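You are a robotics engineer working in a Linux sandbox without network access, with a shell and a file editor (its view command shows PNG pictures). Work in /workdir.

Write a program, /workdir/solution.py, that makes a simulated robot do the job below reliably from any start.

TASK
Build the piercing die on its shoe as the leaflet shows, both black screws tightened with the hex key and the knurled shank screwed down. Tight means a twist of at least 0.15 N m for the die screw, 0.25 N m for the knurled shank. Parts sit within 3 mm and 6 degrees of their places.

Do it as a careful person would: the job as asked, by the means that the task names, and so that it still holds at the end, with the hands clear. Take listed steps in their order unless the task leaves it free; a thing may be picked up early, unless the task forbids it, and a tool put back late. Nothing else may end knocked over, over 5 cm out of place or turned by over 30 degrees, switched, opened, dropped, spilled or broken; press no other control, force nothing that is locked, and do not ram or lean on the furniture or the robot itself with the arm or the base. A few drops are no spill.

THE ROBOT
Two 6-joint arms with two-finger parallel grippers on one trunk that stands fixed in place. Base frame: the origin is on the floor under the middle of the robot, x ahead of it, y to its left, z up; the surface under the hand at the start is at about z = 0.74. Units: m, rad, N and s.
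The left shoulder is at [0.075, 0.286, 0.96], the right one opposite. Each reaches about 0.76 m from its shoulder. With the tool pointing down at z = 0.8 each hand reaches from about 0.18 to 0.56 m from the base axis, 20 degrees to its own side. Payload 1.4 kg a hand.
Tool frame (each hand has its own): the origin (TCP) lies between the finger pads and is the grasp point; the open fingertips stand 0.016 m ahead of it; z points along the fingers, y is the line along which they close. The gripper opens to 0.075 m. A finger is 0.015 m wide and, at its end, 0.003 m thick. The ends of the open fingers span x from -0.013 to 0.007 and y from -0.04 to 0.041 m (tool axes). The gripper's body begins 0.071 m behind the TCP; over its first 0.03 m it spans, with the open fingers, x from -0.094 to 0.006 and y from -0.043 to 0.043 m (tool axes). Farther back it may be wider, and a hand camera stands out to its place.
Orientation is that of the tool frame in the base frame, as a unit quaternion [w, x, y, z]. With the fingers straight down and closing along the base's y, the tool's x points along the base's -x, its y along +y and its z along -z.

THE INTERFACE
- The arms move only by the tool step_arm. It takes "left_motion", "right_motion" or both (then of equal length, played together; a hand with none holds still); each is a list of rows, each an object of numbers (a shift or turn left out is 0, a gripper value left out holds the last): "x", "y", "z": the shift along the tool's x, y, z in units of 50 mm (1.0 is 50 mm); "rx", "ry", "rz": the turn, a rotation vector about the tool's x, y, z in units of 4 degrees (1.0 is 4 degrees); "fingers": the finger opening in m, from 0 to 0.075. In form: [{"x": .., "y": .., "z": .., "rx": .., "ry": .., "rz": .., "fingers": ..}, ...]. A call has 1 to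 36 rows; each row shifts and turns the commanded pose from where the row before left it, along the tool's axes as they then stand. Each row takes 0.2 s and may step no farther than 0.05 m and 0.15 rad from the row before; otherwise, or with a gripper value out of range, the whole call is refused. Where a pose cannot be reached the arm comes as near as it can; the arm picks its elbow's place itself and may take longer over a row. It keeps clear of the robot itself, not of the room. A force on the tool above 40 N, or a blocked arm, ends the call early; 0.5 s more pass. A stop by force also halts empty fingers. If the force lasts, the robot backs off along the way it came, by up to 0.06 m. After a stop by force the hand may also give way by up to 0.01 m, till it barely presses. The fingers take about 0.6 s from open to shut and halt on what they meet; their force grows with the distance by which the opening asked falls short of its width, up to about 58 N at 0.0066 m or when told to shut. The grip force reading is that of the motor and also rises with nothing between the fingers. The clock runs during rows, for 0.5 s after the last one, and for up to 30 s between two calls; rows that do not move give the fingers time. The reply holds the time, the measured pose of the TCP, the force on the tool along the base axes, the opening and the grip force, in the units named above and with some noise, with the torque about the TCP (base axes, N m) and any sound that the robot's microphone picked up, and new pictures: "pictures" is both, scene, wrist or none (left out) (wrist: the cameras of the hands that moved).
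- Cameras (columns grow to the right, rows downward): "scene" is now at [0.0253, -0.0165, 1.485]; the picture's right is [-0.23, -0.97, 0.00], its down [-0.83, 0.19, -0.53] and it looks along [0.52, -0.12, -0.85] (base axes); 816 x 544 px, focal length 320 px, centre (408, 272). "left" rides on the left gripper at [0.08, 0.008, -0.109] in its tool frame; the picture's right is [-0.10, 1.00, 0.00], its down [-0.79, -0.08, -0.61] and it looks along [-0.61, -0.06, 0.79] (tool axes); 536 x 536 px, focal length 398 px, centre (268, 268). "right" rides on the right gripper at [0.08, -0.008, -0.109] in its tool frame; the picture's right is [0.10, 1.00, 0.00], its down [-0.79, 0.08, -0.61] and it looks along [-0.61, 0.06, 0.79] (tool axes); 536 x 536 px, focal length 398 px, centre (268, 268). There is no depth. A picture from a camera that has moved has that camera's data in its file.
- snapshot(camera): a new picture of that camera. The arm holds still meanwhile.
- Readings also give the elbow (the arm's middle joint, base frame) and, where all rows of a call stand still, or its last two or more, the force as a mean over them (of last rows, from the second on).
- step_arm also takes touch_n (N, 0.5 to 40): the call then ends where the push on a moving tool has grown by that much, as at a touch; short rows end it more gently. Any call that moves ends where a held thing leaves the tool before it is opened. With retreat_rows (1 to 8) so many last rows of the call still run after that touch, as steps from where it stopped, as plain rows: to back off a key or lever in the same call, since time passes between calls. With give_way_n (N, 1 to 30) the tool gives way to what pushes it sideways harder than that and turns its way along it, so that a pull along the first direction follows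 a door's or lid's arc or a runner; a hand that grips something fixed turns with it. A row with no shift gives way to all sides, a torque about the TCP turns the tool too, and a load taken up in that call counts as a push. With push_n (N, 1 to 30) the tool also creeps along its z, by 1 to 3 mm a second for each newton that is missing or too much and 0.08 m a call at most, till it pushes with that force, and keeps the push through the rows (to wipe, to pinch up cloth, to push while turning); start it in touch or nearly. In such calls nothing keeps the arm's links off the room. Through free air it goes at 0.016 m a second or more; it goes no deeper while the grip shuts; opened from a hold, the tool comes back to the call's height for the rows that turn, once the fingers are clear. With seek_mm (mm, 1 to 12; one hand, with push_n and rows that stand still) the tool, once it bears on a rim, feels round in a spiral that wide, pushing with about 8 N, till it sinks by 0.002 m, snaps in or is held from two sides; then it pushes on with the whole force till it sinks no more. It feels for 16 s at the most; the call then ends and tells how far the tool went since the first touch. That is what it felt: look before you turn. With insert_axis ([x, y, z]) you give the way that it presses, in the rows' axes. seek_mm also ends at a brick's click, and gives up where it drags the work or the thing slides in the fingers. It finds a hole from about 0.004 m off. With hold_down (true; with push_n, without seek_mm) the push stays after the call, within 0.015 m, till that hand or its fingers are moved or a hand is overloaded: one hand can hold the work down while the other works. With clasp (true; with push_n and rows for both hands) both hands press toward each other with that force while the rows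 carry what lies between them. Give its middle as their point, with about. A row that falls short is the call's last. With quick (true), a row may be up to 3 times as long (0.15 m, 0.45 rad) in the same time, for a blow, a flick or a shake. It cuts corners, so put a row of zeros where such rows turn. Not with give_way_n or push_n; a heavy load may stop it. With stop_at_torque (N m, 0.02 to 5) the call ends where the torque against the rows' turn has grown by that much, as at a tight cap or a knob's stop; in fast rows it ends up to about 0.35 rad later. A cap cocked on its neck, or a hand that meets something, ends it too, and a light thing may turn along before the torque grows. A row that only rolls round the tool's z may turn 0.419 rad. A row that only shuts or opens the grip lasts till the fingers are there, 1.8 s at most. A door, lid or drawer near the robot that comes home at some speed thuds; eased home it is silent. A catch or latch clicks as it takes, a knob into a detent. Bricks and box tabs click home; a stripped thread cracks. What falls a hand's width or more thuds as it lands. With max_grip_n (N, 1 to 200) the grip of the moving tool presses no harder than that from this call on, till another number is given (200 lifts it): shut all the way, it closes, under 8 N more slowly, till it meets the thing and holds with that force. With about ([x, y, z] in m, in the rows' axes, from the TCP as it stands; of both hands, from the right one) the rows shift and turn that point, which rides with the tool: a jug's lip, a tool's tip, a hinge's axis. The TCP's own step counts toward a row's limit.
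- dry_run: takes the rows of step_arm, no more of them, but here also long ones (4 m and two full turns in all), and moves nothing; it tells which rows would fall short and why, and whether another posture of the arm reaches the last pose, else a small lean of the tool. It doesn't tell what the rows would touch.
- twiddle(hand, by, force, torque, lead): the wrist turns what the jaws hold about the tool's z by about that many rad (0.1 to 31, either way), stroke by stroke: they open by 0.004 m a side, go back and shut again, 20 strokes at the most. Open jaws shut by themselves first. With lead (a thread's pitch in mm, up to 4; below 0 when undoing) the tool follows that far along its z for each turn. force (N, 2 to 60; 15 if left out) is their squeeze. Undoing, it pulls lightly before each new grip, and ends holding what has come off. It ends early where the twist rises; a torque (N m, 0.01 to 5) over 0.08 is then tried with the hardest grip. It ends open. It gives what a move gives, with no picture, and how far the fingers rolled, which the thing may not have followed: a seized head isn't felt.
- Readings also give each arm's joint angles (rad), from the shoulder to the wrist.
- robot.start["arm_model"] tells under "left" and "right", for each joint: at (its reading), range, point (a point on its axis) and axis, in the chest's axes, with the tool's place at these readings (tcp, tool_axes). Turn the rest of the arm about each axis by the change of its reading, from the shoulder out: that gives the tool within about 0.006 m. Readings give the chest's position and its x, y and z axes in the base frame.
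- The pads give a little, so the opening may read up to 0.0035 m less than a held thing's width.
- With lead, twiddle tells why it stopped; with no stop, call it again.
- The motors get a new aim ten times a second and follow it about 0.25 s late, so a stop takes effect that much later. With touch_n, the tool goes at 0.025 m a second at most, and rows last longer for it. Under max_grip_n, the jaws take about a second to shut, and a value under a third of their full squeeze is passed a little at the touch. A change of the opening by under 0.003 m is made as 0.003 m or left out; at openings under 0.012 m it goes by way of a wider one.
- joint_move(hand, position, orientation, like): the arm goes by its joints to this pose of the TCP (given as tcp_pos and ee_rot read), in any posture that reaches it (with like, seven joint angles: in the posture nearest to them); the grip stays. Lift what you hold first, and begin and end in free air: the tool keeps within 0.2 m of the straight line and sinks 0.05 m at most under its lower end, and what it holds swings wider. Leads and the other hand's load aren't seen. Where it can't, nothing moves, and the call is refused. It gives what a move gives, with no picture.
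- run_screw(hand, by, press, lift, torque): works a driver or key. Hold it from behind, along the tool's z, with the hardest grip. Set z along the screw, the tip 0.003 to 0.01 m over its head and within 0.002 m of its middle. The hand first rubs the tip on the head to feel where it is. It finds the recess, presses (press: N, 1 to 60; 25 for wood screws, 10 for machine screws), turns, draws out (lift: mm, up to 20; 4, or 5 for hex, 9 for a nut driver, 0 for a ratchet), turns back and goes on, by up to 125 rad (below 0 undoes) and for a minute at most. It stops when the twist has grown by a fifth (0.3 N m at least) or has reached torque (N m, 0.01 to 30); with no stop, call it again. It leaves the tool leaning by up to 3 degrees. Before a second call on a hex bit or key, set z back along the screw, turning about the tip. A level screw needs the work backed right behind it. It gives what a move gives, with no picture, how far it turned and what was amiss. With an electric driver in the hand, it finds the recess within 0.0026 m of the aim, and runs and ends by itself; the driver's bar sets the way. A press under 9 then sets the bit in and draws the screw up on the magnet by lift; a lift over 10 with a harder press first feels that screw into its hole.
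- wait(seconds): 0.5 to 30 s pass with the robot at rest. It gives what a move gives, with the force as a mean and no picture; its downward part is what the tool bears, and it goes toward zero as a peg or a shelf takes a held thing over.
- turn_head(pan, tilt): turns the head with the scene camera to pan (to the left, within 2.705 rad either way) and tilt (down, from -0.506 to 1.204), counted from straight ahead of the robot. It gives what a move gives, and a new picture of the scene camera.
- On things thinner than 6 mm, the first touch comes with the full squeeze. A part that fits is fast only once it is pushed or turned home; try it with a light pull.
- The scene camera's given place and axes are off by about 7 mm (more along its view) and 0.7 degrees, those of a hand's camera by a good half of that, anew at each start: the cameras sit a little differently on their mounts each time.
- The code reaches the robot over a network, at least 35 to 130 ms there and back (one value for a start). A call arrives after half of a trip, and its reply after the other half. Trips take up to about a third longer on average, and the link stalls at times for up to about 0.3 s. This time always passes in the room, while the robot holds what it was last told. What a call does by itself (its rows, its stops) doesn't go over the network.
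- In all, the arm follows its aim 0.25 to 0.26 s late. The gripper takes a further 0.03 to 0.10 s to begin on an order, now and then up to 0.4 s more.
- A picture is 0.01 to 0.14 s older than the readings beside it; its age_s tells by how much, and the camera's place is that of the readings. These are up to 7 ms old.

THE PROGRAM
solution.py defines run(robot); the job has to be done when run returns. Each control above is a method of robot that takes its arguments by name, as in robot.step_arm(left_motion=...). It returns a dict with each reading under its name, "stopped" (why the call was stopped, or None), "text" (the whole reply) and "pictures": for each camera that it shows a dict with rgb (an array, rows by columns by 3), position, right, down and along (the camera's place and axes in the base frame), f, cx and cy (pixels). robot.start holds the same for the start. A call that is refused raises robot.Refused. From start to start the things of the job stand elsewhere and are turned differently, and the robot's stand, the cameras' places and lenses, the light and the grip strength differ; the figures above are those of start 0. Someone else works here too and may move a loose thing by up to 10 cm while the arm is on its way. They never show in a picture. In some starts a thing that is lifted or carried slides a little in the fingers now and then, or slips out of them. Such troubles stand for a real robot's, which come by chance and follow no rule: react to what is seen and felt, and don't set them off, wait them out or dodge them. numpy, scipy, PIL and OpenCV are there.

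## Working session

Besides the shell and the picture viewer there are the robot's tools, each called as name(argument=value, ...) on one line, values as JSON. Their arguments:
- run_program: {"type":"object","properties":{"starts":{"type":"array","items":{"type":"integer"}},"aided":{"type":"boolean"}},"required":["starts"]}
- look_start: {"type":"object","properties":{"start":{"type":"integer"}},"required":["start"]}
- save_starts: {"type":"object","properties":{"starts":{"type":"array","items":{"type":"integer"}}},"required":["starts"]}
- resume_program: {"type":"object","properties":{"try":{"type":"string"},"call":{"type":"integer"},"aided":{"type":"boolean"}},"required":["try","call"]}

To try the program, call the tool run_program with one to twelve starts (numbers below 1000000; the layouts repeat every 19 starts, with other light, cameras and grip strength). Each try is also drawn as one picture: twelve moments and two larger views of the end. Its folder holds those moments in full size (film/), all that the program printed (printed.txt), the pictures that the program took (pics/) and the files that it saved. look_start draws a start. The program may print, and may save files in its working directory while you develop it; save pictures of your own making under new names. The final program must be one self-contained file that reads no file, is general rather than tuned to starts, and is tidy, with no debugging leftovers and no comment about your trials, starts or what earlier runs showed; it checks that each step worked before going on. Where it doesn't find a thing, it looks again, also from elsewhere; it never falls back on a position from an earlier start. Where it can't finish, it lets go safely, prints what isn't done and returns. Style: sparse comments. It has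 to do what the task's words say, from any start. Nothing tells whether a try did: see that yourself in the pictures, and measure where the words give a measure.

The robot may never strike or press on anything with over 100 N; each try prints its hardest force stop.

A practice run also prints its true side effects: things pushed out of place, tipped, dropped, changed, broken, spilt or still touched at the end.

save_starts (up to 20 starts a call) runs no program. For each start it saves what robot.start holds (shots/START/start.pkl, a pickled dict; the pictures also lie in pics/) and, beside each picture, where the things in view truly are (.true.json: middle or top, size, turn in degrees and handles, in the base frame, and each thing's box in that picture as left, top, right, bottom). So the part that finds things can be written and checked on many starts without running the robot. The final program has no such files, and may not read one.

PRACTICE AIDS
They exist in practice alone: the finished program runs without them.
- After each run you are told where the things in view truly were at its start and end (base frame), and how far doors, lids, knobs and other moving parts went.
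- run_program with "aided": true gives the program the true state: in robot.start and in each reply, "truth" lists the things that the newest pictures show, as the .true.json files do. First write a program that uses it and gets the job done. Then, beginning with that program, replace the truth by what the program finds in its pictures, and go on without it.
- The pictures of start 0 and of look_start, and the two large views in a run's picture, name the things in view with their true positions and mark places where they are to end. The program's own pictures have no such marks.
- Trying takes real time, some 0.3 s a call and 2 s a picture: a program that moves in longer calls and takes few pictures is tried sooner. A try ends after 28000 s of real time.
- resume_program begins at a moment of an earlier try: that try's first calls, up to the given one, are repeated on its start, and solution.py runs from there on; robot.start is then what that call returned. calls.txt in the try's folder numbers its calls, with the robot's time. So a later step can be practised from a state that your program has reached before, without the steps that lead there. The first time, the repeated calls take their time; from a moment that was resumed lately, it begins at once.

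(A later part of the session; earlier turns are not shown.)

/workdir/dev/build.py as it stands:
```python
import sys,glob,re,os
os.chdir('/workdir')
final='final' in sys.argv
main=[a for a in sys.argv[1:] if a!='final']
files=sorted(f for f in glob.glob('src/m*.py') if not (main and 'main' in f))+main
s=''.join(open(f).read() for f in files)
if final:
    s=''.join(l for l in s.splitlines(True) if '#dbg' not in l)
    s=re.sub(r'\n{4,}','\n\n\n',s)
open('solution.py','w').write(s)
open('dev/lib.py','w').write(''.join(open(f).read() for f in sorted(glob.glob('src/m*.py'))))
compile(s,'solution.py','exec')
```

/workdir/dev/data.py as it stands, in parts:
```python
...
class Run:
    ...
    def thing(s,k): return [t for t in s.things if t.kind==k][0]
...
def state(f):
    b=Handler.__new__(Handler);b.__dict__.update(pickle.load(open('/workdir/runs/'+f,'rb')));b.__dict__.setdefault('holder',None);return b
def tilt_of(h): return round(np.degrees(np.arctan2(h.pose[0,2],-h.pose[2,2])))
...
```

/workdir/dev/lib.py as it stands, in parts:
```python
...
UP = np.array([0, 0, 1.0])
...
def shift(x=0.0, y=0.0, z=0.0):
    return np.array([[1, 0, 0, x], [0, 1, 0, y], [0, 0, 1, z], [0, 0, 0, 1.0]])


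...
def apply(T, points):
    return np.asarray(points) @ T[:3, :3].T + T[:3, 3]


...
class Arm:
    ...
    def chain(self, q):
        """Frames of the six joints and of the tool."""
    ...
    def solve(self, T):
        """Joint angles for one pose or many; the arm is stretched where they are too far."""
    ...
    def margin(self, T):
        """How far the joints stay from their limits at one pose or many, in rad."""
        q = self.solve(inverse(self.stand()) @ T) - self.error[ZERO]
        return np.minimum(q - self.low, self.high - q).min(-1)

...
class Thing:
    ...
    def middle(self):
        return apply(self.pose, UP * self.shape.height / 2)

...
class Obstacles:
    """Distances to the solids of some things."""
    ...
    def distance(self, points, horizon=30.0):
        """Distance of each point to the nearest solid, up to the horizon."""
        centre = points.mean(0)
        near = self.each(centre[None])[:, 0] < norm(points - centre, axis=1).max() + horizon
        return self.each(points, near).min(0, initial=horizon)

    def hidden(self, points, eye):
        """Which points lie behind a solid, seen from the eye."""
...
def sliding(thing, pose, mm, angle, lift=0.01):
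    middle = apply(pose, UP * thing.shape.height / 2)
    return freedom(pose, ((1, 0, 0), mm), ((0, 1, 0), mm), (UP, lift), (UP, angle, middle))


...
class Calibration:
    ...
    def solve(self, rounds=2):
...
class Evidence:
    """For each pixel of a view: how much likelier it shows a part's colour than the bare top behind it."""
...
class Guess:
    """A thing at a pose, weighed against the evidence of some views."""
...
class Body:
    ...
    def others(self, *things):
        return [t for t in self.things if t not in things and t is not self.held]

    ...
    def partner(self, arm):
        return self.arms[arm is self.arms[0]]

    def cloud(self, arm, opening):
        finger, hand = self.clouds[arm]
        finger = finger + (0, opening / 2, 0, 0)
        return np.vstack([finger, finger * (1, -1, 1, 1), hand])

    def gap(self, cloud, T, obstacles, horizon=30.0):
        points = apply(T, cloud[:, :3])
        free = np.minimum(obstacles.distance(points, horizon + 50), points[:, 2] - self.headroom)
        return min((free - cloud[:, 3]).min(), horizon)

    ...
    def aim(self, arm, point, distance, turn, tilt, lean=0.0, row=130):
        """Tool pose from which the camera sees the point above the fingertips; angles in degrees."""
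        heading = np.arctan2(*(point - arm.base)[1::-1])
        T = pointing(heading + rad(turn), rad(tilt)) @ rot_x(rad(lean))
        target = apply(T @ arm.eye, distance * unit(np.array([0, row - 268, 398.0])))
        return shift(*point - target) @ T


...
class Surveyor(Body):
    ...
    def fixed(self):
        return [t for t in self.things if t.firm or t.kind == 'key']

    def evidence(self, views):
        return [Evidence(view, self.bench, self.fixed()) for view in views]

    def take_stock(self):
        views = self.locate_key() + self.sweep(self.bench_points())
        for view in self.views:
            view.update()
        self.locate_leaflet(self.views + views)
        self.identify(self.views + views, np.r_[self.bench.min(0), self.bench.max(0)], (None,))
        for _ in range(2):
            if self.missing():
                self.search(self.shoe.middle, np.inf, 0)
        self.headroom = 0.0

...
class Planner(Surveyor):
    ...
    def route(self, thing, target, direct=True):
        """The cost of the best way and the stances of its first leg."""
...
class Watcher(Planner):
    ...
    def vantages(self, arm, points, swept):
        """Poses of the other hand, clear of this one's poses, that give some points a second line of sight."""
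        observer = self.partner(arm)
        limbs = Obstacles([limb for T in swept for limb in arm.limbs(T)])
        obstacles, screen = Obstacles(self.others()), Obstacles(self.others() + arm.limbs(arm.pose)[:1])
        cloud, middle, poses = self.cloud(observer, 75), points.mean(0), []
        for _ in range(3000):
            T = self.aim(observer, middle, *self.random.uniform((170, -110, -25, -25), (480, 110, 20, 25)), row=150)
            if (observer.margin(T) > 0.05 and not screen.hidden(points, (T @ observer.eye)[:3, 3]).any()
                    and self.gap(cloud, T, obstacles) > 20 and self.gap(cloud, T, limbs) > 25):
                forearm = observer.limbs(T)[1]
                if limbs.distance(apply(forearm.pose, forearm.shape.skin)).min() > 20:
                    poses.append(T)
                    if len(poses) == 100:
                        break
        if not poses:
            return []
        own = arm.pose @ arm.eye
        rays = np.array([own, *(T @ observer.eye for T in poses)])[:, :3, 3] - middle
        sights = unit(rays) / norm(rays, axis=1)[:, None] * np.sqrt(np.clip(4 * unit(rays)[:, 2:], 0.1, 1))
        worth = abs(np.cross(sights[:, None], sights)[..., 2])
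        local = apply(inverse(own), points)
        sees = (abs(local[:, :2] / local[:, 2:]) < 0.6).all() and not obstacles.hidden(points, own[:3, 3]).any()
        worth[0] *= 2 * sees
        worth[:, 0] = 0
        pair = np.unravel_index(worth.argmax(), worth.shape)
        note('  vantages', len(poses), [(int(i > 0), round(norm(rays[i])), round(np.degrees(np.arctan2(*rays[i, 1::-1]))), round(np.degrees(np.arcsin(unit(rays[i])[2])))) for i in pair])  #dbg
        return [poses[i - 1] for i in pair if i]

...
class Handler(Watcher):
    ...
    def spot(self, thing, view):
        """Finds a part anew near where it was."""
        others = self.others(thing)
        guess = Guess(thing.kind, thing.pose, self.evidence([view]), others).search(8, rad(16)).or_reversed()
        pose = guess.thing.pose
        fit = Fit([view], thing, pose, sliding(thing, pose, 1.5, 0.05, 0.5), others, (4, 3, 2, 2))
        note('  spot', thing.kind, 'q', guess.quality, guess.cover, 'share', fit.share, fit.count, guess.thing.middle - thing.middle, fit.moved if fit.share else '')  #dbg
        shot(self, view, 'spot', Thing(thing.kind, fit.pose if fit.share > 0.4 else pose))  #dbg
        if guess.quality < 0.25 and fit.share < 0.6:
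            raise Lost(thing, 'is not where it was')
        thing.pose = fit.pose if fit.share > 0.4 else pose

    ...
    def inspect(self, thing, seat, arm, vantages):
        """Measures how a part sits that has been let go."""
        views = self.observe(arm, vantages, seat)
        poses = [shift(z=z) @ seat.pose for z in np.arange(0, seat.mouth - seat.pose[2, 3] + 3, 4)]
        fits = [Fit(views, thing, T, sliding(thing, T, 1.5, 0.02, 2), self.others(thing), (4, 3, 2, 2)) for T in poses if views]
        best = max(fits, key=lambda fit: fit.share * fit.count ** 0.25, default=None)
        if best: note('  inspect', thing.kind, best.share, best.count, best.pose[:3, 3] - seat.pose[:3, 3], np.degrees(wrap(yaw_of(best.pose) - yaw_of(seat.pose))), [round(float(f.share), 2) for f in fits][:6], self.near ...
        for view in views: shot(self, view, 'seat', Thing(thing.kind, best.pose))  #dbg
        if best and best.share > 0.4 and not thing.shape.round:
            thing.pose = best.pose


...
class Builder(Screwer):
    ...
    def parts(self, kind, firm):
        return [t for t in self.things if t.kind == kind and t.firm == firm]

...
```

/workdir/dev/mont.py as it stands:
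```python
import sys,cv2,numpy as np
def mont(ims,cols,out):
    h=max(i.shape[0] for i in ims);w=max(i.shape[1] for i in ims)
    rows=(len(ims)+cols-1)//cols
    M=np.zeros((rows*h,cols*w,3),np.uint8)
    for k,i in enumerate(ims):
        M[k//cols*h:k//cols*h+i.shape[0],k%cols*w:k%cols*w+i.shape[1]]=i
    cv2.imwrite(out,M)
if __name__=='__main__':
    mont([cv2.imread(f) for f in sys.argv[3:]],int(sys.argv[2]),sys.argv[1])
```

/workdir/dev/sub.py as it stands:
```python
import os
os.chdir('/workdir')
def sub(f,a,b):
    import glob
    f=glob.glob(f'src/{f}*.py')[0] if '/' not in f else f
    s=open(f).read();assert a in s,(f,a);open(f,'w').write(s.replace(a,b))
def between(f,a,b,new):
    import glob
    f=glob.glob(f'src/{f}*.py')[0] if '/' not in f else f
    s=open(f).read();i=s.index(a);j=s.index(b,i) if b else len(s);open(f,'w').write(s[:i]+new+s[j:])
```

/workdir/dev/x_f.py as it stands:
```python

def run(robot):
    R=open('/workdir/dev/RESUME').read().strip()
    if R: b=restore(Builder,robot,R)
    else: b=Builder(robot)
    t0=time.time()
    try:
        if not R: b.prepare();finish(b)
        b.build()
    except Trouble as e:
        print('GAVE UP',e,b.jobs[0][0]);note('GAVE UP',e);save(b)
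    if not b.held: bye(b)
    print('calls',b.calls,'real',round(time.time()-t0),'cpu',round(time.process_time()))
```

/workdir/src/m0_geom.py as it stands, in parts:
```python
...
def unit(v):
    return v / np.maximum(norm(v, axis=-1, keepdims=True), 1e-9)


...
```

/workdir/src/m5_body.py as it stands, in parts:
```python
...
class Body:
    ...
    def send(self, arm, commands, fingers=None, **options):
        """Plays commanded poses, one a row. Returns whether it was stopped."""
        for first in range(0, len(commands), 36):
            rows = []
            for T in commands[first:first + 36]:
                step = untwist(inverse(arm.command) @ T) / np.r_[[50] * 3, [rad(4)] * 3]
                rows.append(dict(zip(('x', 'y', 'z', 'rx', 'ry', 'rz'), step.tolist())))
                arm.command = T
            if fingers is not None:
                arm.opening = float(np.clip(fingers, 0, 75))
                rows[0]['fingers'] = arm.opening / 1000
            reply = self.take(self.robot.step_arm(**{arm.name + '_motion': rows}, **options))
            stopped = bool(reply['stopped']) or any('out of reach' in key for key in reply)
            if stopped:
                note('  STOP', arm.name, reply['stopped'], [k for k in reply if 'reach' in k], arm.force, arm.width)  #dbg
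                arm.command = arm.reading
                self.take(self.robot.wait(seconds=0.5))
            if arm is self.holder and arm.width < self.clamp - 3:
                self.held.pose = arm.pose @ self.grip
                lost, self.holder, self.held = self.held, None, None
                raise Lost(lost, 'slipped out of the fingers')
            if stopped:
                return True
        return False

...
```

```bash
cd /workdir; sed 's/array//g' runs/040_start1/notes.txt | grep -v "sight\|  part\|overview" | cut -c1-190 | tail -n +9 | head -130
```

```text
sweep 550 28 68 1
leaflet 0.57 1109 [0.1  0.48 0.92 0.1 ]
== state 173 fit a pin
pin plan left 0.73 1.58 tilt 24 [-3.1   0.   38.66] drop 3 [563.12  43.8   17.5 ] to [ 431.2  -137.17    5.  ]
  spot pin q 1.8 1.0 share 0.81 67 [0.  1.5 0. ] [ 0.29 -0.13 -0.57  0.03]
   miss [0.68 0.16 0.29]
  grip 8.4 10.0 [-0.54 -0.17  0.7   0.11 -0.13  0.15]
  vantages 76 [(0, 171, 133, 42), (1, 349, -157, 43)]
   in hand 0.78 37 [-0.58 -0.13 -0.14 -0.01 -0.03  0.  ] 8.4
   host left 0.74 167 [-0.47  0.69 -0.19  0.17  0.18  0.14]
   host right 0.67 210 [-1.36 -0.1   0.06 -0.05  0.1  -0.04]
   track 0.78 49 [ 0.09 -0.32  0.57] [-0.02 -0.39  0.01]
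   miss [ 1.29 -0.8   2.15]
   miss [ 0.32 -0.74 -0.25]
   down -1.77 -1 [-2.73  1.12] F [-6.7  8.  -0.4]
   host left 0.78 162 [-2.27 -1.21  1.04  0.12  0.18 -0.14]
   host right 0.69 189 [-1.3   0.66  0.34  0.03  0.07 -0.02]
  inspect pin 0.56 50 [ 0.36 -0.03 -0.61] -0.0 [0.56, 0.25, 0.35, 0.24, 0.24, 0.26] (([ 8.8 ,  4.17, -0.5 ]), -89.0, 0)
== state 207 fit a pin
pin plan left 0.82 1.41 tilt 24 [-3.1   0.   38.66] drop 3 [597.12 131.8   17.5 ] to [467.4  -91.33   5.  ]
  spot pin q 0.76 1.0 share 0.6 67 [0.  0.5 0. ] [ 0.56 -0.05 -0.57  0.07]
   miss [ 0.84  0.07 -0.02]
  grip 8.4 10.0 [-0.17  0.04  0.82  0.27  0.17  0.02]
  vantages 75 [(0, 170, 133, 43), (1, 387, -136, 42)]
   in hand 0.67 36 [-1.01 -0.16  0.37  0.   -0.06 -0.  ] 8.4
   host left 0.81 189 [-0.39  0.71 -0.24  0.09  0.29  0.09]
   host right 0.71 206 [-0.53 -0.17  0.7  -0.05  0.03  0.05]
   track 0.61 46 [ 0.63 -0.3   1.18] [-0.02 -0.44  0.01]
   miss [ 1.22 -0.96 -0.05]
   miss [ 0.71 -0.41 -1.04]
   down -0.49 -1 [-1.27  1.14] F [-5.6  5.3  0. ]
   host left 0.76 185 [-1.13 -0.31  1.13  0.06  0.16 -0.01]
   host right 0.8 197 [-0.38 -0.26  0.41 -0.06 -0.   -0.01]
  inspect pin 0.57 49 [ 0.66 -0.21 -0.78] 0.05 [0.57, 0.21, 0.29, 0.3, 0.22, 0.31] (([ 8.6 ,  4.33, -0.5 ]), -23.0, 0)
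== state 242 fit a block
block plan right 0.4 0.76 tilt 0 [ 1.5  0.  19. ] drop 0 [ 346.33 -334.2     8.  ] to [ 449.3  -114.25   25.  ]
  spot block q 2.07 1.0 share 0.86 244 [ 0.5 -0.5  0. ] [-0.53  0.26  0.14 -0.25]
   miss [-0.02  0.05 -0.06]
  grip 55.8 56.0 [-0.25 -0.47 -0.16 -0.07 -0.03 -0.2 ]
  vantages 1 [(0, 144, -83, 59), (1, 472, 152, 46)]
   in hand 0.93 201 [-0.47  0.32  0.27 -0.12 -0.09  0.34] 55.8
   host right 0.91 85 [ 0.39  0.15 -0.1   0.19  0.   -0.02]
   host left 0.72 153 [-0.83 -0.91  0.92 -0.19  0.02  0.14]
   track 0.92 210 [-0.11  0.02  0.34] [0.01 0.02 0.04]
   miss [ 0.47 -0.3  -0.46]
   down -1.92 -1 [-1.42  1.48] F [1.5 0.2 0.9]
   host right 0.98 89 [ 0.23  1.26 -0.09  0.3  -0.06  0.08]
   host left 0.77 105 [-0.64 -0.85  0.9  -0.21 -0.01  0.15]
  inspect block 0.89 288 [ 0.01  0.24 -0.15] -0.25 [0.89, 0.89, 0.29, 0.2, 0.14] (([8.7 , 4.25, 0.  ]), -90.0, 0)
== state 272 fit a button
button plan right 0.4 1.47 tilt 0 [ 1.5  0.  31. ] drop 6 [367.21  18.84  12.5 ] to [ 449.24 -126.75   25.  ]
  spot button q 2.23 1.0 share 0.6 121 [1. 1. 0.] [-0.26  0.1  -0.6  -0.07]
   miss [-0.88 -0.59  0.47]
  grip 17.6 19.0 [ 0.26 -0.13  0.92 -0.2  -0.21  0.19]
   in hand 0.62 82 [-0.51  0.22 -0.3   0.03  0.02  0.  ] 17.6
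   host right 0.94 175 [ 0.49  0.7   0.25  0.14 -0.13 -0.05]
   track 0.61 82 [-0.52 -0.55 -0.34] [ 0.01  0.16 -0.  ]
   miss [-0.68  0.32 -0.59]
   down -0.54 -1 [-1.5   0.18] F [-3.8 -2.9  1.3]
   host right 0.91 184 [-0.16  1.17  0.11  0.18 -0.13  0.12]
  inspect button 0.6 93 [ 0.52 -1.06  2.68] -0.05 [0.59, 0.6, 0.3, 0.27, 0.2] (([8.76, 4.75, 0.5 ]), 157.0, 0)
== state 298 fit a button
button plan left 0.96 2.18 tilt 32 [-4.56  0.   30.12] drop 6 [648.24 174.11  12.5 ] to [ 449.36 -101.75   25.  ]
  spot button q 2.22 1.0 share 0.62 124 [ 0.5 -1.   0. ] [ 0.28 -0.28 -1.42  0.15]
   miss [-0.4   0.05  0.44]
  grip 16.4 19.0 [-0.06 -0.34  1.14 -0.06 -0.07  0.  ]
  vantages 100 [(0, 162, 104, 33), (1, 351, -173, 45)]
   in hand 0.6 82 [-1.19 -0.2   0.07  0.07 -0.01 -0.05] 16.4
   host left 0.72 201 [-1.16  1.48  0.34 -0.1   0.03  0.12]
   host right 0.71 147 [-0.66 -0.62  0.47 -0.02 -0.15 -0.03]
   track 0.55 89 [ 1.2  -0.78  0.38] [ 0.06  0.28 -0.04]
   miss [ 0.06  0.25 -1.95]
   down -0.25 -1 [-0.27  0.4 ] F [-3.1  2.6  0. ]
   host left 0.68 215 [-1.47  0.84  1.48 -0.07  0.12  0.17]
   host right 0.73 137 [-0.91 -0.54  0.5  -0.09 -0.12  0.06]
  inspect button 0.68 114 [-0.09  0.17 -0.23] -0.04 [0.68, 0.3, 0.4, 0.28, 0.29] (([8.64, 4.75, 0.5 ]), -7.0, 0)
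== state 329 fit a screw
screw plan left 3.55 2.36 tilt 64 [-10.37   0.    34.9 ] drop 0 [562.    94.08   6.13] to [431.4  -91.17  24.5 ]
  spot screw q 1.66 1.0 share 0.65 68 [ 0.5 -0.5  0. ] [ 0.25 -0.42 -0.57 -0.3 ]
   miss [-0.78  0.98 -2.46]
  grip 11.6 13.0 [ 0.75 -0.99 -1.4   0.21  0.32  0.29]
  vantages 100 [(0, 154, 134, 5), (1, 310, -139, 48)]
   in hand 0.41 59 [ 1.33 -0.65  0.95  0.06 -0.02 -0.08] 11.6
  STOP right None ['right hand out of reach, approached as far as the arm can'] [2.8 2.3 0.7] 74.8
  STOP right None ['right hand out of reach, approached as far as the arm can'] [ 1.  -0.2  1.4] 74.8
  STOP right None ['right hand out of reach, approached as far as the arm can'] [1.6 1.3 2.1] 74.8
   host left 0.29 70 [ 0.25  0.9   0.95 -0.21 -0.09  0.01]
   miss [-0.23 -0.74  0.65]
   down 0.67 -1 [-2.46  0.98] F [-14.5  15.   18.4]
   host left 0.29 59 [-1.31 -0.49 -0.45  0.03  0.01 -0.  ]
   host right 0.79 277 [-1.08 -0.11  0.44  0.04 -0.15  0.08]
  inspect screw 0.84 25 [-0.69 -1.06  2.05] 0.02 [0.78, 0.84, 0.35, 0.39, 0.45] (([8.6 , 4.17, 0.  ]), 164.0, 0)
== state 366 fit a screw
screw plan right 0.72 3.24 tilt -56 [ 9.96  0.   31.41] drop 6 [589.78 -98.94   6.13] to [ 467.2  -137.33   24.5 ]
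  tight path -3.07 left [421.39 -81.8   92.2 ] [129.88 560.8  260.  ] 1.01
  spot screw q 1.77 1.0 share 0.57 77 [-3.5 -2.   0. ] [ 0.39  0.   -0.03 -0.34]
   miss [ 0.35 -0.26 -0.12]
  grip 12.0 13.0 [ 0.68 -0.32  0.11 -0.3  -0.36 -0.47]
  vantages 100 [(0, 163, -87, 72), (1, 217, -170, 57)]
   in hand 0.71 34 [-0.   -0.29  0.02  0.04  0.06  0.04] 12.0
   host right 0.79 285 [-0.31 -0.23 -1.3   0.08 -0.1   0.22]
   host left 0.71 334 [-0.73  0.81  0.61 -0.16 -0.2   0.26]
   track 0.85 52 [ 0.46  1.11 -1.07] [0.   1.49 0.01]
   miss [-1.2  -0.64 -1.77]
   down 0.98 -1 [1.65 1.07] F [-4.6  1.4  2.2]
   host right 0.74 290 [-0.2   0.62 -0.66  0.12 -0.08  0.41]
   host left 0.75 320 [-0.49  0.91  0.62 -0.07 -0.26  0.3 ]
  inspect screw 0.64 77 [-0.12  0.03  0.21] 0.05 [0.64, 0.51, 0.43, 0.28, 0.25] (([8.8 , 4.33, 0.  ]), -72.0, 0)
== state 398 tighten the screws with the key
key plan 11.59 right tilt 32.0 6 [126, 126]
  spot key q 0.0 0.0 share 0.07 139 [-11. -11.   0.] [ 0.29 -0.27  0.15 -0.09]
GAVE UP the key is not where it was
== state 403 
```

```bash
cd /workdir/dev && export OMP_NUM_THREADS=1 OPENBLAS_NUM_THREADS=1 && sed -i 's/b=Handler.__new__(Handler)/b=Builder.__new__(Builder)/' data.py && cat > d1.py <<'EOF'
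from data import *
import lib;lib.note=print
b=state('040_start1/state272.pkl')
site=b.site(*b.jobs[0][2]);t=min(b.parts('button',False),key=lambda t:t.middle[0])
c,s,d=b.route(t,site);arm=d.arm;obs=b.partner(arm)
hover=shift(z=d.rise)@d.tool;b.held=t
pts=site.seat.entry+np.outer((4,12),UP)
limbs=Obstacles([l for T in (hover,d.tool) for l in arm.limbs(T)]);ob=Obstacles(b.others());sc=Obstacles(b.others()+arm.limbs(hover)[:1]);cl=b.cloud(obs,75)
C=Counter()
for _ in range(3000):
    T=b.aim(obs,pts.mean(0),*b.random.uniform((170,-110,-25,-25),(480,110,20,25)),row=150)
    if obs.margin(T)<.05: C['m']+=1;continue
    f=obs.limbs(T)[1]
    C[(bool(sc.hidden(pts,(T@obs.eye)[:3,3]).any()),bool(b.gap(cl,T,ob)>20),bool(b.gap(cl,T,limbs)>25),bool(limbs.distance(apply(f.pose,f.shape.skin)).min()>20))]+=1
print(C);print(hover,arm.limbs(hover)[1].pose,arm.chain(arm.solve(hover))[:,:3,3])
EOF
python d1.py; sed -n 340,352p ../runs/040_start1/calls.txt | cut -c1-200
```

```text
Counter({'m': 2634, (True, True, False, False): 166, (True, True, False, True): 101, (False, True, False, False): 80, (False, True, False, True): 10, (True, True, True, True): 8, (True, False, False, False): 1})
[[   0.25   -0.97    0.    448.86]
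 [  -0.97   -0.25    0.   -125.3 ]
 [   0.      0.     -1.     84.  ]
 [   0.      0.      0.      1.  ]] [[   0.71   -0.5     0.49  233.11]
 [   0.41    0.87    0.28 -200.42]
 [  -0.57    0.      0.82  413.39]
 [   0.      0.      0.      1.  ]] [[  60.   -300.    220.  ]
 [  77.34 -290.03  220.  ]
 [ 233.11 -200.42  413.39]
 [ 437.66  -82.75  324.3 ]
 [ 437.66  -82.75  250.3 ]
 [ 437.66  -82.75  250.3 ]
 [ 448.86 -125.3    84.  ]]
340 452.8 s step_arm
341 457.4 s step_arm
342 458.4 s step_arm
343 458.5 s snapshot
344 462.5 s step_arm
345 463.5 s wait
346 464.5 s step_arm
347 465.2 s step_arm
348 466.3 s wait
349 467.3 s step_arm
350 468.1 s step_arm
351 469.1 s wait
352 470.1 s step_arm
```

```bash
cd /workdir/dev && export OMP_NUM_THREADS=1 OPENBLAS_NUM_THREADS=1 && cat >> d1.py <<'EOF'
k=0
while k<14:
    x=b.random.uniform((170,-110,-25,-25),(480,110,20,25));T=b.aim(obs,pts.mean(0),*x,row=150)
    if obs.margin(T)<.05: continue
    k+=1;print(x.round(),T[:3,3].round(),(T@obs.eye)[:3,3].round(),round(b.gap(cl,T,limbs)),sc.hidden(pts,(T@obs.eye)[:3,3]))
for x in ((400,0,0,0),(450,30,0,0),(450,-30,0,0),(400,-30,15,0)):
    T=b.aim(obs,pts.mean(0),*x,row=150);print(x,T[:3,3].round(),obs.solve(T).round(2),obs.margin(T))
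EOF
python d1.py | tail -18
```

```text
[269. -14.  20.  -2.] [421. -76. 173.] [365.  28. 252.] -71 [ True  True]
[235. -80.  13. -16.] [443. -93. 147.] [486.   8. 238.] -67 [ True  True]
[ 295. -109.   -8.  -22.] [429. -76. 201.] [477. -12. 319.] -41 [ True  True]
[222.  29.  20.  18.] [435. -89. 132.] [338. -15. 206.] -65 [ True  True]
[ 450. -106.  -15.  -20.] [408. -45. 350.] [441.   9. 478.] -38 [ True  True]
[192.  69.   6.  17.] [ 449. -104.  111.] [ 346. -102.  210.] -73 [False  True]
[263. 105. -12.  19.] [417. -89. 170.] [ 349. -117.  292.] -48 [ True  True]
[310.  81. -13.  20.] [421. -67. 212.] [348. -63. 334.] -48 [ True  True]
[392. -65.  -3. -23.] [382. -52. 285.] [374.  37. 397.] -57 [ True  True]
[ 410. -106.  -12.  -17.] [428. -60. 315.] [469.  -7. 441.] -49 [ True  True]
[ 230. -104.  -13.  -25.] [ 412. -103.  138.] [443. -36. 260.] -36 [ True  True]
[457. -49.  14. -18.] [381.  32. 320.] [363. 144. 407.] 30 [ True  True]
[348.   4.  19.  -1.] [375. -49. 234.] [292.  34. 315.] -62 [ True  True]
[439. -71.  13. -20.] [435.  35. 306.] [455. 145. 394.] 22 [ True  True]
(400, 0, 0, 0) [416. -76. 307.] [-0.81  1.03  0.24  1.87  0.   -0.02] -0.32671866081424783
(450, 30, 0, 0) [378. -92. 353.] [-0.84  0.95  0.24  1.95  0.    0.54] -0.4046594790516196
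(450, -30, 0, 0) [444. -48. 353.] [-0.78  0.96  0.24  1.94  0.   -0.57] -0.3940665415108231
(400, -30, 15, 0) [432.  -3. 282.] [-0.68  0.97  0.24  1.73 -0.16 -0.66] -0.2137059784280463
```

```bash
cd /workdir && PYTHONPATH=dev python - <<'EOF'
from sub import *
sub('m8_',"self.random.uniform((170, -110, -25, -25), (480, 110, 20, 25))","self.random.uniform((190, -100, 5, -25), (480, 100, 60, 25))")
sub('m8_',"worth[0] *= 2 * sees","worth[0] *= 2 * (sees and unit(rays[0])[2] > 0.27)")
sub('m8_',"sliding(thing, T, 1.5, 0.02, 2)","sliding(thing, T, 0.5 if thing.shape.round else 2, 0.02, 2)")
sub('m8_',"guess = Guess(thing.kind, thing.pose, self.evidence([view]), others)","evidence = Evidence(view, self.bench, [t for t in self.fixed() if t is not thing])\n        guess = Guess(thing.kind, thing.pose, [evidence], others)")
between('m6_','    def evidence(','    def take_stock(','')
sub('m5_',"[k for k in reply if 'reach' in k], arm.force","[(k, reply[k]) for k in reply if 'reach' in k], arm.force")
EOF
echo 040_start1/state398.pkl > dev/RESUME; python dev/build.py dev/x_common.py dev/x_f.py; sed -n 396,400p runs/040_start1/calls.txt; tail -2 runs/040_start1/calls.txt; grep -n "calls" src/*.py
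```

```text
396 522.4 s snapshot
397 523.1 s step_arm
398 523.2 s snapshot
399 528.8 s step_arm
400 532.4 s step_arm
405 537.8 s step_arm
406 540.6 s turn_head
src/m5_body.py:38:        self.calls = 0  #dbg
src/m5_body.py:111:        self.calls += 1  #dbg
src/m5_body.py:167:        self.calls += 1; gather(self, reply)  #dbg
```

resume_program(try="040_start1", call=398, aided=true)

```text
start 1: the program ran to its end; ended at 1981 s after 1161 calls; force stops 0; side effects: die key is still touched; picture: runs/041_start1/film.png
truly, at the start (base frame, m): guide pillar middle [0.493, 0.22, 0.801], turned -90.0 degrees; dowel pin middle [0.571, 0.049, 0.757], turned -74.0 degrees; die button middle [0.655, 0.178, 0.752], turned 39.0 degrees; die spring middle [0.592, -0.161, 0.765], turned 62.0 degrees; punch middle [0.355, -0.022, 0.764], turned 161.0 degrees; guide pillar middle [0.493, 0.17, 0.801], turned -90.0 degrees; dowel pin middle [0.605, 0.137, 0.757], turned 37.0 degrees; die button middle [0.375, 0.023, 0.752], turned -173.0 degrees; die spring middle [0.535, -0.288, 0.765], turned 70.0 degrees; guide bush middle [0.48, -0.378, 0.753], turned -77.0 degrees; punch middle [0.273, -0.118, 0.764], turned -120.0 degrees; die block middle [0.356, -0.33, 0.748], turned 153.0 degrees; punch plate middle [0.361, -0.175, 0.749], turned 80.0 degrees; die screw middle [0.599, -0.094, 0.745], turned 7.0 degrees; die screw middle [0.57, 0.097, 0.745], turned -115.0 degrees; knurled shank middle [0.651, 0.09, 0.759], turned 116.0 degrees
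truly, at the end (base frame, m): guide pillar middle [0.493, 0.22, 0.801], turned -90.0 degrees; die button middle [0.458, -0.097, 0.778], turned -7.0 degrees; die spring middle [0.592, -0.161, 0.765], turned 62.0 degrees; punch middle [0.355, -0.022, 0.764], turned 161.0 degrees; guide pillar middle [0.493, 0.17, 0.801], turned -90.0 degrees; die button middle [0.458, -0.122, 0.778], turned 158.0 degrees; die spring middle [0.536, -0.288, 0.765], turned 70.0 degrees; guide bush middle [0.48, -0.378, 0.753], turned -77.0 degrees; punch middle [0.273, -0.118, 0.764], turned -120.0 degrees; die block middle [0.458, -0.11, 0.773], turned -90.0 degrees; punch plate middle [0.361, -0.175, 0.749], turned 80.0 degrees; die screw middle [0.476, -0.133, 0.774], turned -92.0 degrees; die screw middle [0.44, -0.087, 0.779], turned 164.0 degrees; knurled shank middle [0.651, 0.09, 0.759], turned 116.0 degrees; red hex key middle [0.443, -0.096, 0.865], turned 91.0 degrees; leaflet middle [0.781, -0.188, 0.873], turned -87.0 degrees
GAVE UP a screw does not get tight tighten the screws with the key
calls 1559 real 853 cpu 21
```

```bash
cd /workdir && cat > dev/n.sh <<'EOF'
#!/bin/bash
# n.sh RUN [grep -v pattern] [head] [skip]
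f=$(ls -d /workdir/runs/$1 | tail -1)/notes.txt
sed 's/array//g; s/np.float64//g; s/  */ /g' $f | grep -v "sight\| part \|overview${2:+\|$2}" | cut -c1-${5:-170} | tail -n +${4:-1} | head -${3:-60}
EOF
chmod +x dev/n.sh; dev/n.sh '041*' "" 90
```

```text
== state 398 tighten the screws with the key
key plan 11.59 right tilt 32.0 6 [126, 126]
 settle 2 [ 2.2 -0.5 -0.4] [ 0.01 -0.02 -0.01]
 spot key q 2.07 0.55 share 0.78 130 [-0.5 -4.5 0. ] [ 0.29 0.27 -2.7 0.56]
 miss [-0.01 -0.23 0.39]
 grip 17.2 18 [-1.16 0.42 -0.42 -0.24 0.07 -0.11]
== state 411 
 vantages 100 [(1, 305, 98, 15), (1, 380, -177, 21)]
 in hand 0.68 113 [-0.17 0.13 -0.23 0.23 -0.46 -0.31] 17.2
 host right 0.69 262 [ 0. 1.43 -0.93 0.23 -0.01 0.31]
 host left 0.66 280 [-1.25 1.15 0.65 0.08 -0.02 -0.04]
 host left 0.73 238 [-0.88 0.28 -0.21 -0.14 -0.06 0.12]
 track 0.66 264 [ 0.33 -3.59 2.52] [-0.07 0.98 -0.14]
 head [ 467.21 -137.36 53.86] 0.76 85 (([ 8.79, 4.36, -0.36]), -72.0, 0) 
 miss [ 0.16 -0.13 0.55]
 in [-0.17 0.41 -1.93] [-1.4 -1. 2.5]
 STOP right None [('right hand out of reach, approached as far as the arm can', 'row 23 (row 23: the arm would meet the other arm; short by 0.001 m and 0.087 rad)')] [3.6
 STOP right None [('right hand out of reach, approached as far as the arm can', 'row 1 (row 1: the arm would meet the other arm; short by 0.0 m and 0.07 rad)')] [ 3. 0.4 
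 STOP right None [('right hand out of reach, approached as far as the arm can', 'row 1 (row 1: the arm would meet the other arm; short by 0.001 m and 0.07 rad)')] [ 3.2 0
 STOP right None [('right hand out of reach, approached as far as the arm can', 'row 1 (row 1: the arm would meet the other arm; short by 0.001 m and 0.07 rad)')] [ 1.8 0
 STOP right None [('right hand out of reach, approached as far as the arm can', 'row 1 (row 1: the arm would meet the other arm; short by 0.001 m and 0.07 rad)')] [ 2.4 -
 STOP right None [('right hand out of reach, approached as far as the arm can', 'row 1 (row 1: the arm would meet the other arm; short by 0.001 m and 0.087 rad)')] [ 3.2 
 wound 102.92 Tz 0.02 [0.08, 0.08, 0.08, 0.07, -0.01, 0.02] F [ 2.6 0.4 -0.7] off [ 2.05 -5.49 0.21]
 in hand 0.61 113 [ 0.41 0.18 -0.05 -0.04 -0.27 0.05] 17.2
 host right 0.66 208 [ 0.84 1.08 -1.3 -0.05 -0.04 0.08]
 host left 0.69 239 [-0.84 0.4 -0.18 -0.13 -0.02 0.1 ]
 host left 0.68 281 [-1.14 0.94 0.56 -0.07 0.07 0.11]
 track 0.66 265 [-0.57 -2.77 2.38] [ 0.01 -0.06 0.08]
 head [ 467.25 -137.45 53.51] 0.86 63 (([ 8.75, 4.45, -0.01]), -162.0, 0) 
 miss [ 0.17 -0.98 0.09]
 miss [ 0.92 -0.01 -0.04]
 miss [-0.4 -0.04 -2.69]
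 in [-0.29 0.52 -1.93] [-4.2 -0.9 3. ]
 wound 126.04 Tz 0.05 [] F [-1.8 -3.6 -3.9] off [-1.04 1.67 0.54]
 in hand 0.68 114 [-0.13 0.08 0.35 -0.09 -0.24 0.06] 17.2
 host right 0.62 234 [ 0.27 1.14 -0.81 -0.04 -0.01 0.25]
 host left 0.64 277 [-1.53 0.92 0.74 0.05 -0.08 0.06]
 host left 0.71 240 [-0.43 -0.1 0.32 -0.11 -0.13 0.06]
 track 0.68 265 [-0.35 -3.44 1.95] [-0.13 0.32 -0. ]
 head [ 467.24 -137.4 53.27] 0.79 75 (([8.76, 4.4 , 0.23]), 115.0, 0) 
 miss [ 1.16 -0.75 -1.08]
 miss [ 0.4 0.72 -0.66]
 miss [1.72 0.7 0.58]
 in [ 0.19 -0.03 -2.33] [0. 0.8 1.5]
 STOP right None [('right hand out of reach, approached as far as the arm can', 'row 23 (row 23: the arm would meet the other arm; short by 0.001 m and 0.087 rad)')] [-3.
 STOP right None [('right hand out of reach, approached as far as the arm can', 'row 1 (row 1: the arm would meet the other arm; short by 0.0 m and 0.07 rad)')] [-1.6 -2.
 STOP right None [('right hand out of reach, approached as far as the arm can', 'row 1 (row 1: the arm would meet the other arm; short by 0.0 m and 0.07 rad)')] [-0.7 -2.
 STOP right None [('right hand out of reach, approached as far as the arm can', 'row 1 (row 1: the arm would meet the other arm; short by 0.0 m and 0.07 rad)')] [-2.2 -1.
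 STOP right None [('right hand out of reach, approached as far as the arm can', 'row 1 (row 1: the arm would meet the other arm; short by 0.001 m and 0.07 rad)')] [-1.4 -
 wound 104.22 Tz 0.02 [0.03, 0.01, 0.05, 0.03, 0.02] F [-1.2 -2.3 -2. ] off [-0.21 1.37 -0.69]
 in hand 0.72 114 [-0.14 0.13 0.31 0.13 -0.29 0.02] 17.2
 host right 0.63 230 [ 0.49 0.65 -1.29 -0.04 -0.04 0.08]
 host left 0.68 240 [-0.46 -0.41 0.09 -0.16 -0.01 0.09]
 host left 0.65 275 [-1.53 0.09 0.28 0.06 -0.02 -0. ]
 track 0.67 264 [-0.49 -3.52 2.52] [-0.06 0.21 0.04]
 head [ 467.21 -137.38 53.01] 0.77 73 (([8.79, 4.38, 0.49]), 17.0, 0) 
 miss [ 1. -1.17 -0.02]
 miss [ 0.68 0.15 -0.25]
 in [-0.3 0.7 -2.22] [ 0. -0.2 3.4]
 wound 126.0 Tz 0.05 [] F [-0.3 -1.3 -0.5] off [-0.05 -1.06 2.61]
 in hand 0.79 114 [-0.24 0.08 0.48 0.08 -0.32 0.08] 17.2
 host right 0.61 247 [ 0.29 1.15 -0.94 0.07 -0.04 0.24]
 host left 0.66 277 [-1.59 0.8 0.81 0.06 -0.03 0.09]
 host left 0.7 237 [-0.7 0.65 -0.25 -0.14 -0.05 0.11]
 track 0.7 266 [-0.29 -4.7 2.64] [-0.13 0.64 -0.03]
 head [ 467.14 -137.39 52.75] 0.8 76 (([ 8.86, 4.39, -0.25]), -68.0, 0) 
 miss [ 0.61 -0.32 -1.22]
 in [-0.53 0.49 -3.06] [1.1 0.1 0.3]
 STOP right None [('right hand out of reach, approached as far as the arm can', 'row 22 (row 22: the arm would meet the other arm; short by 0.0 m and 0.07 rad)')] [-2.3 -
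 STOP right None [('right hand out of reach, approached as far as the arm can', 'row 1 (row 1: the arm would meet the other arm; short by 0.001 m and 0.07 rad)')] [-0.9 -
 STOP right None [('right hand out of reach, approached as far as the arm can', 'row 1 (row 1: the arm would meet the other arm; short by 0.001 m and 0.07 rad)')] [-1.9 -
 STOP right None [('right hand out of reach, approached as far as the arm can', 'row 1 (row 1: the arm would meet the other arm; short by 0.001 m and 0.07 rad)')] [-0.4 -
 STOP right None [('right hand out of reach, approached as far as the arm can', 'row 1 (row 1: the arm would meet the other arm; short by 0.001 m and 0.07 rad)')] [-0.9 -
 STOP right None [('right hand out of reach, approached as far as the arm can', 'row 1 (row 1: the arm would meet the other arm; short by 0.0 m and 0.07 rad)')] [-0.4 -2.
 wound 102.72 Tz 0.04 [0.06, 0.05, 0.08, 0.06, -0.03, 0.04] F [-0.1 -2.5 -2.5] off [ 1.07 -2.15 0.88]
 in hand 0.75 113 [ 0.09 0.02 0.24 0.15 -0.44 -0.05] 17.2
 host right 0.66 233 [ 0.99 0.94 -1.15 -0.14 -0.04 0.18]
 host left 0.71 238 [-0.86 0.08 0.13 -0.11 -0.03 0.07]
 host left 0.64 278 [-1.34 1.89 0.57 0.02 0.19 0.09]
 track 0.72 268 [-0.68 -4.06 2.78] [ 0. 0.28 -0.03]
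 head [ 467.11 -137.49 52.34] 0.82 68 (([8.89, 4.49, 0.16]), -162.0, 0) 
 miss [ 0.82 -0.06 -0.34]
 miss [ 0.06 0.33 -1.01]
 in [-0.33 1.44 -2.34] [ 2.4 -1. 7.1]
 wound 126.01 Tz 0.06 [] F [-3.7 -4.3 -0.7] off [ 0.23 -0.78 1.79]
 in hand 0.81 113 [-0.1 0.08 0.2 -0.04 -0.31 0.04] 17.2
 host right 0.62 239 [ 0.66 0.37 -1.29 0.03 -0.04 0.17]
 host left 0.66 276 [-1.38 0.88 0.65 -0.09 0.06 0.04]
 host left 0.64 234 [-0.63 1.03 -0.03 -0.11 -0.05 0.12]
 track 0.7 266 [-0.53 -4.45 3.28] [-0.13 0.63 -0.04]
```

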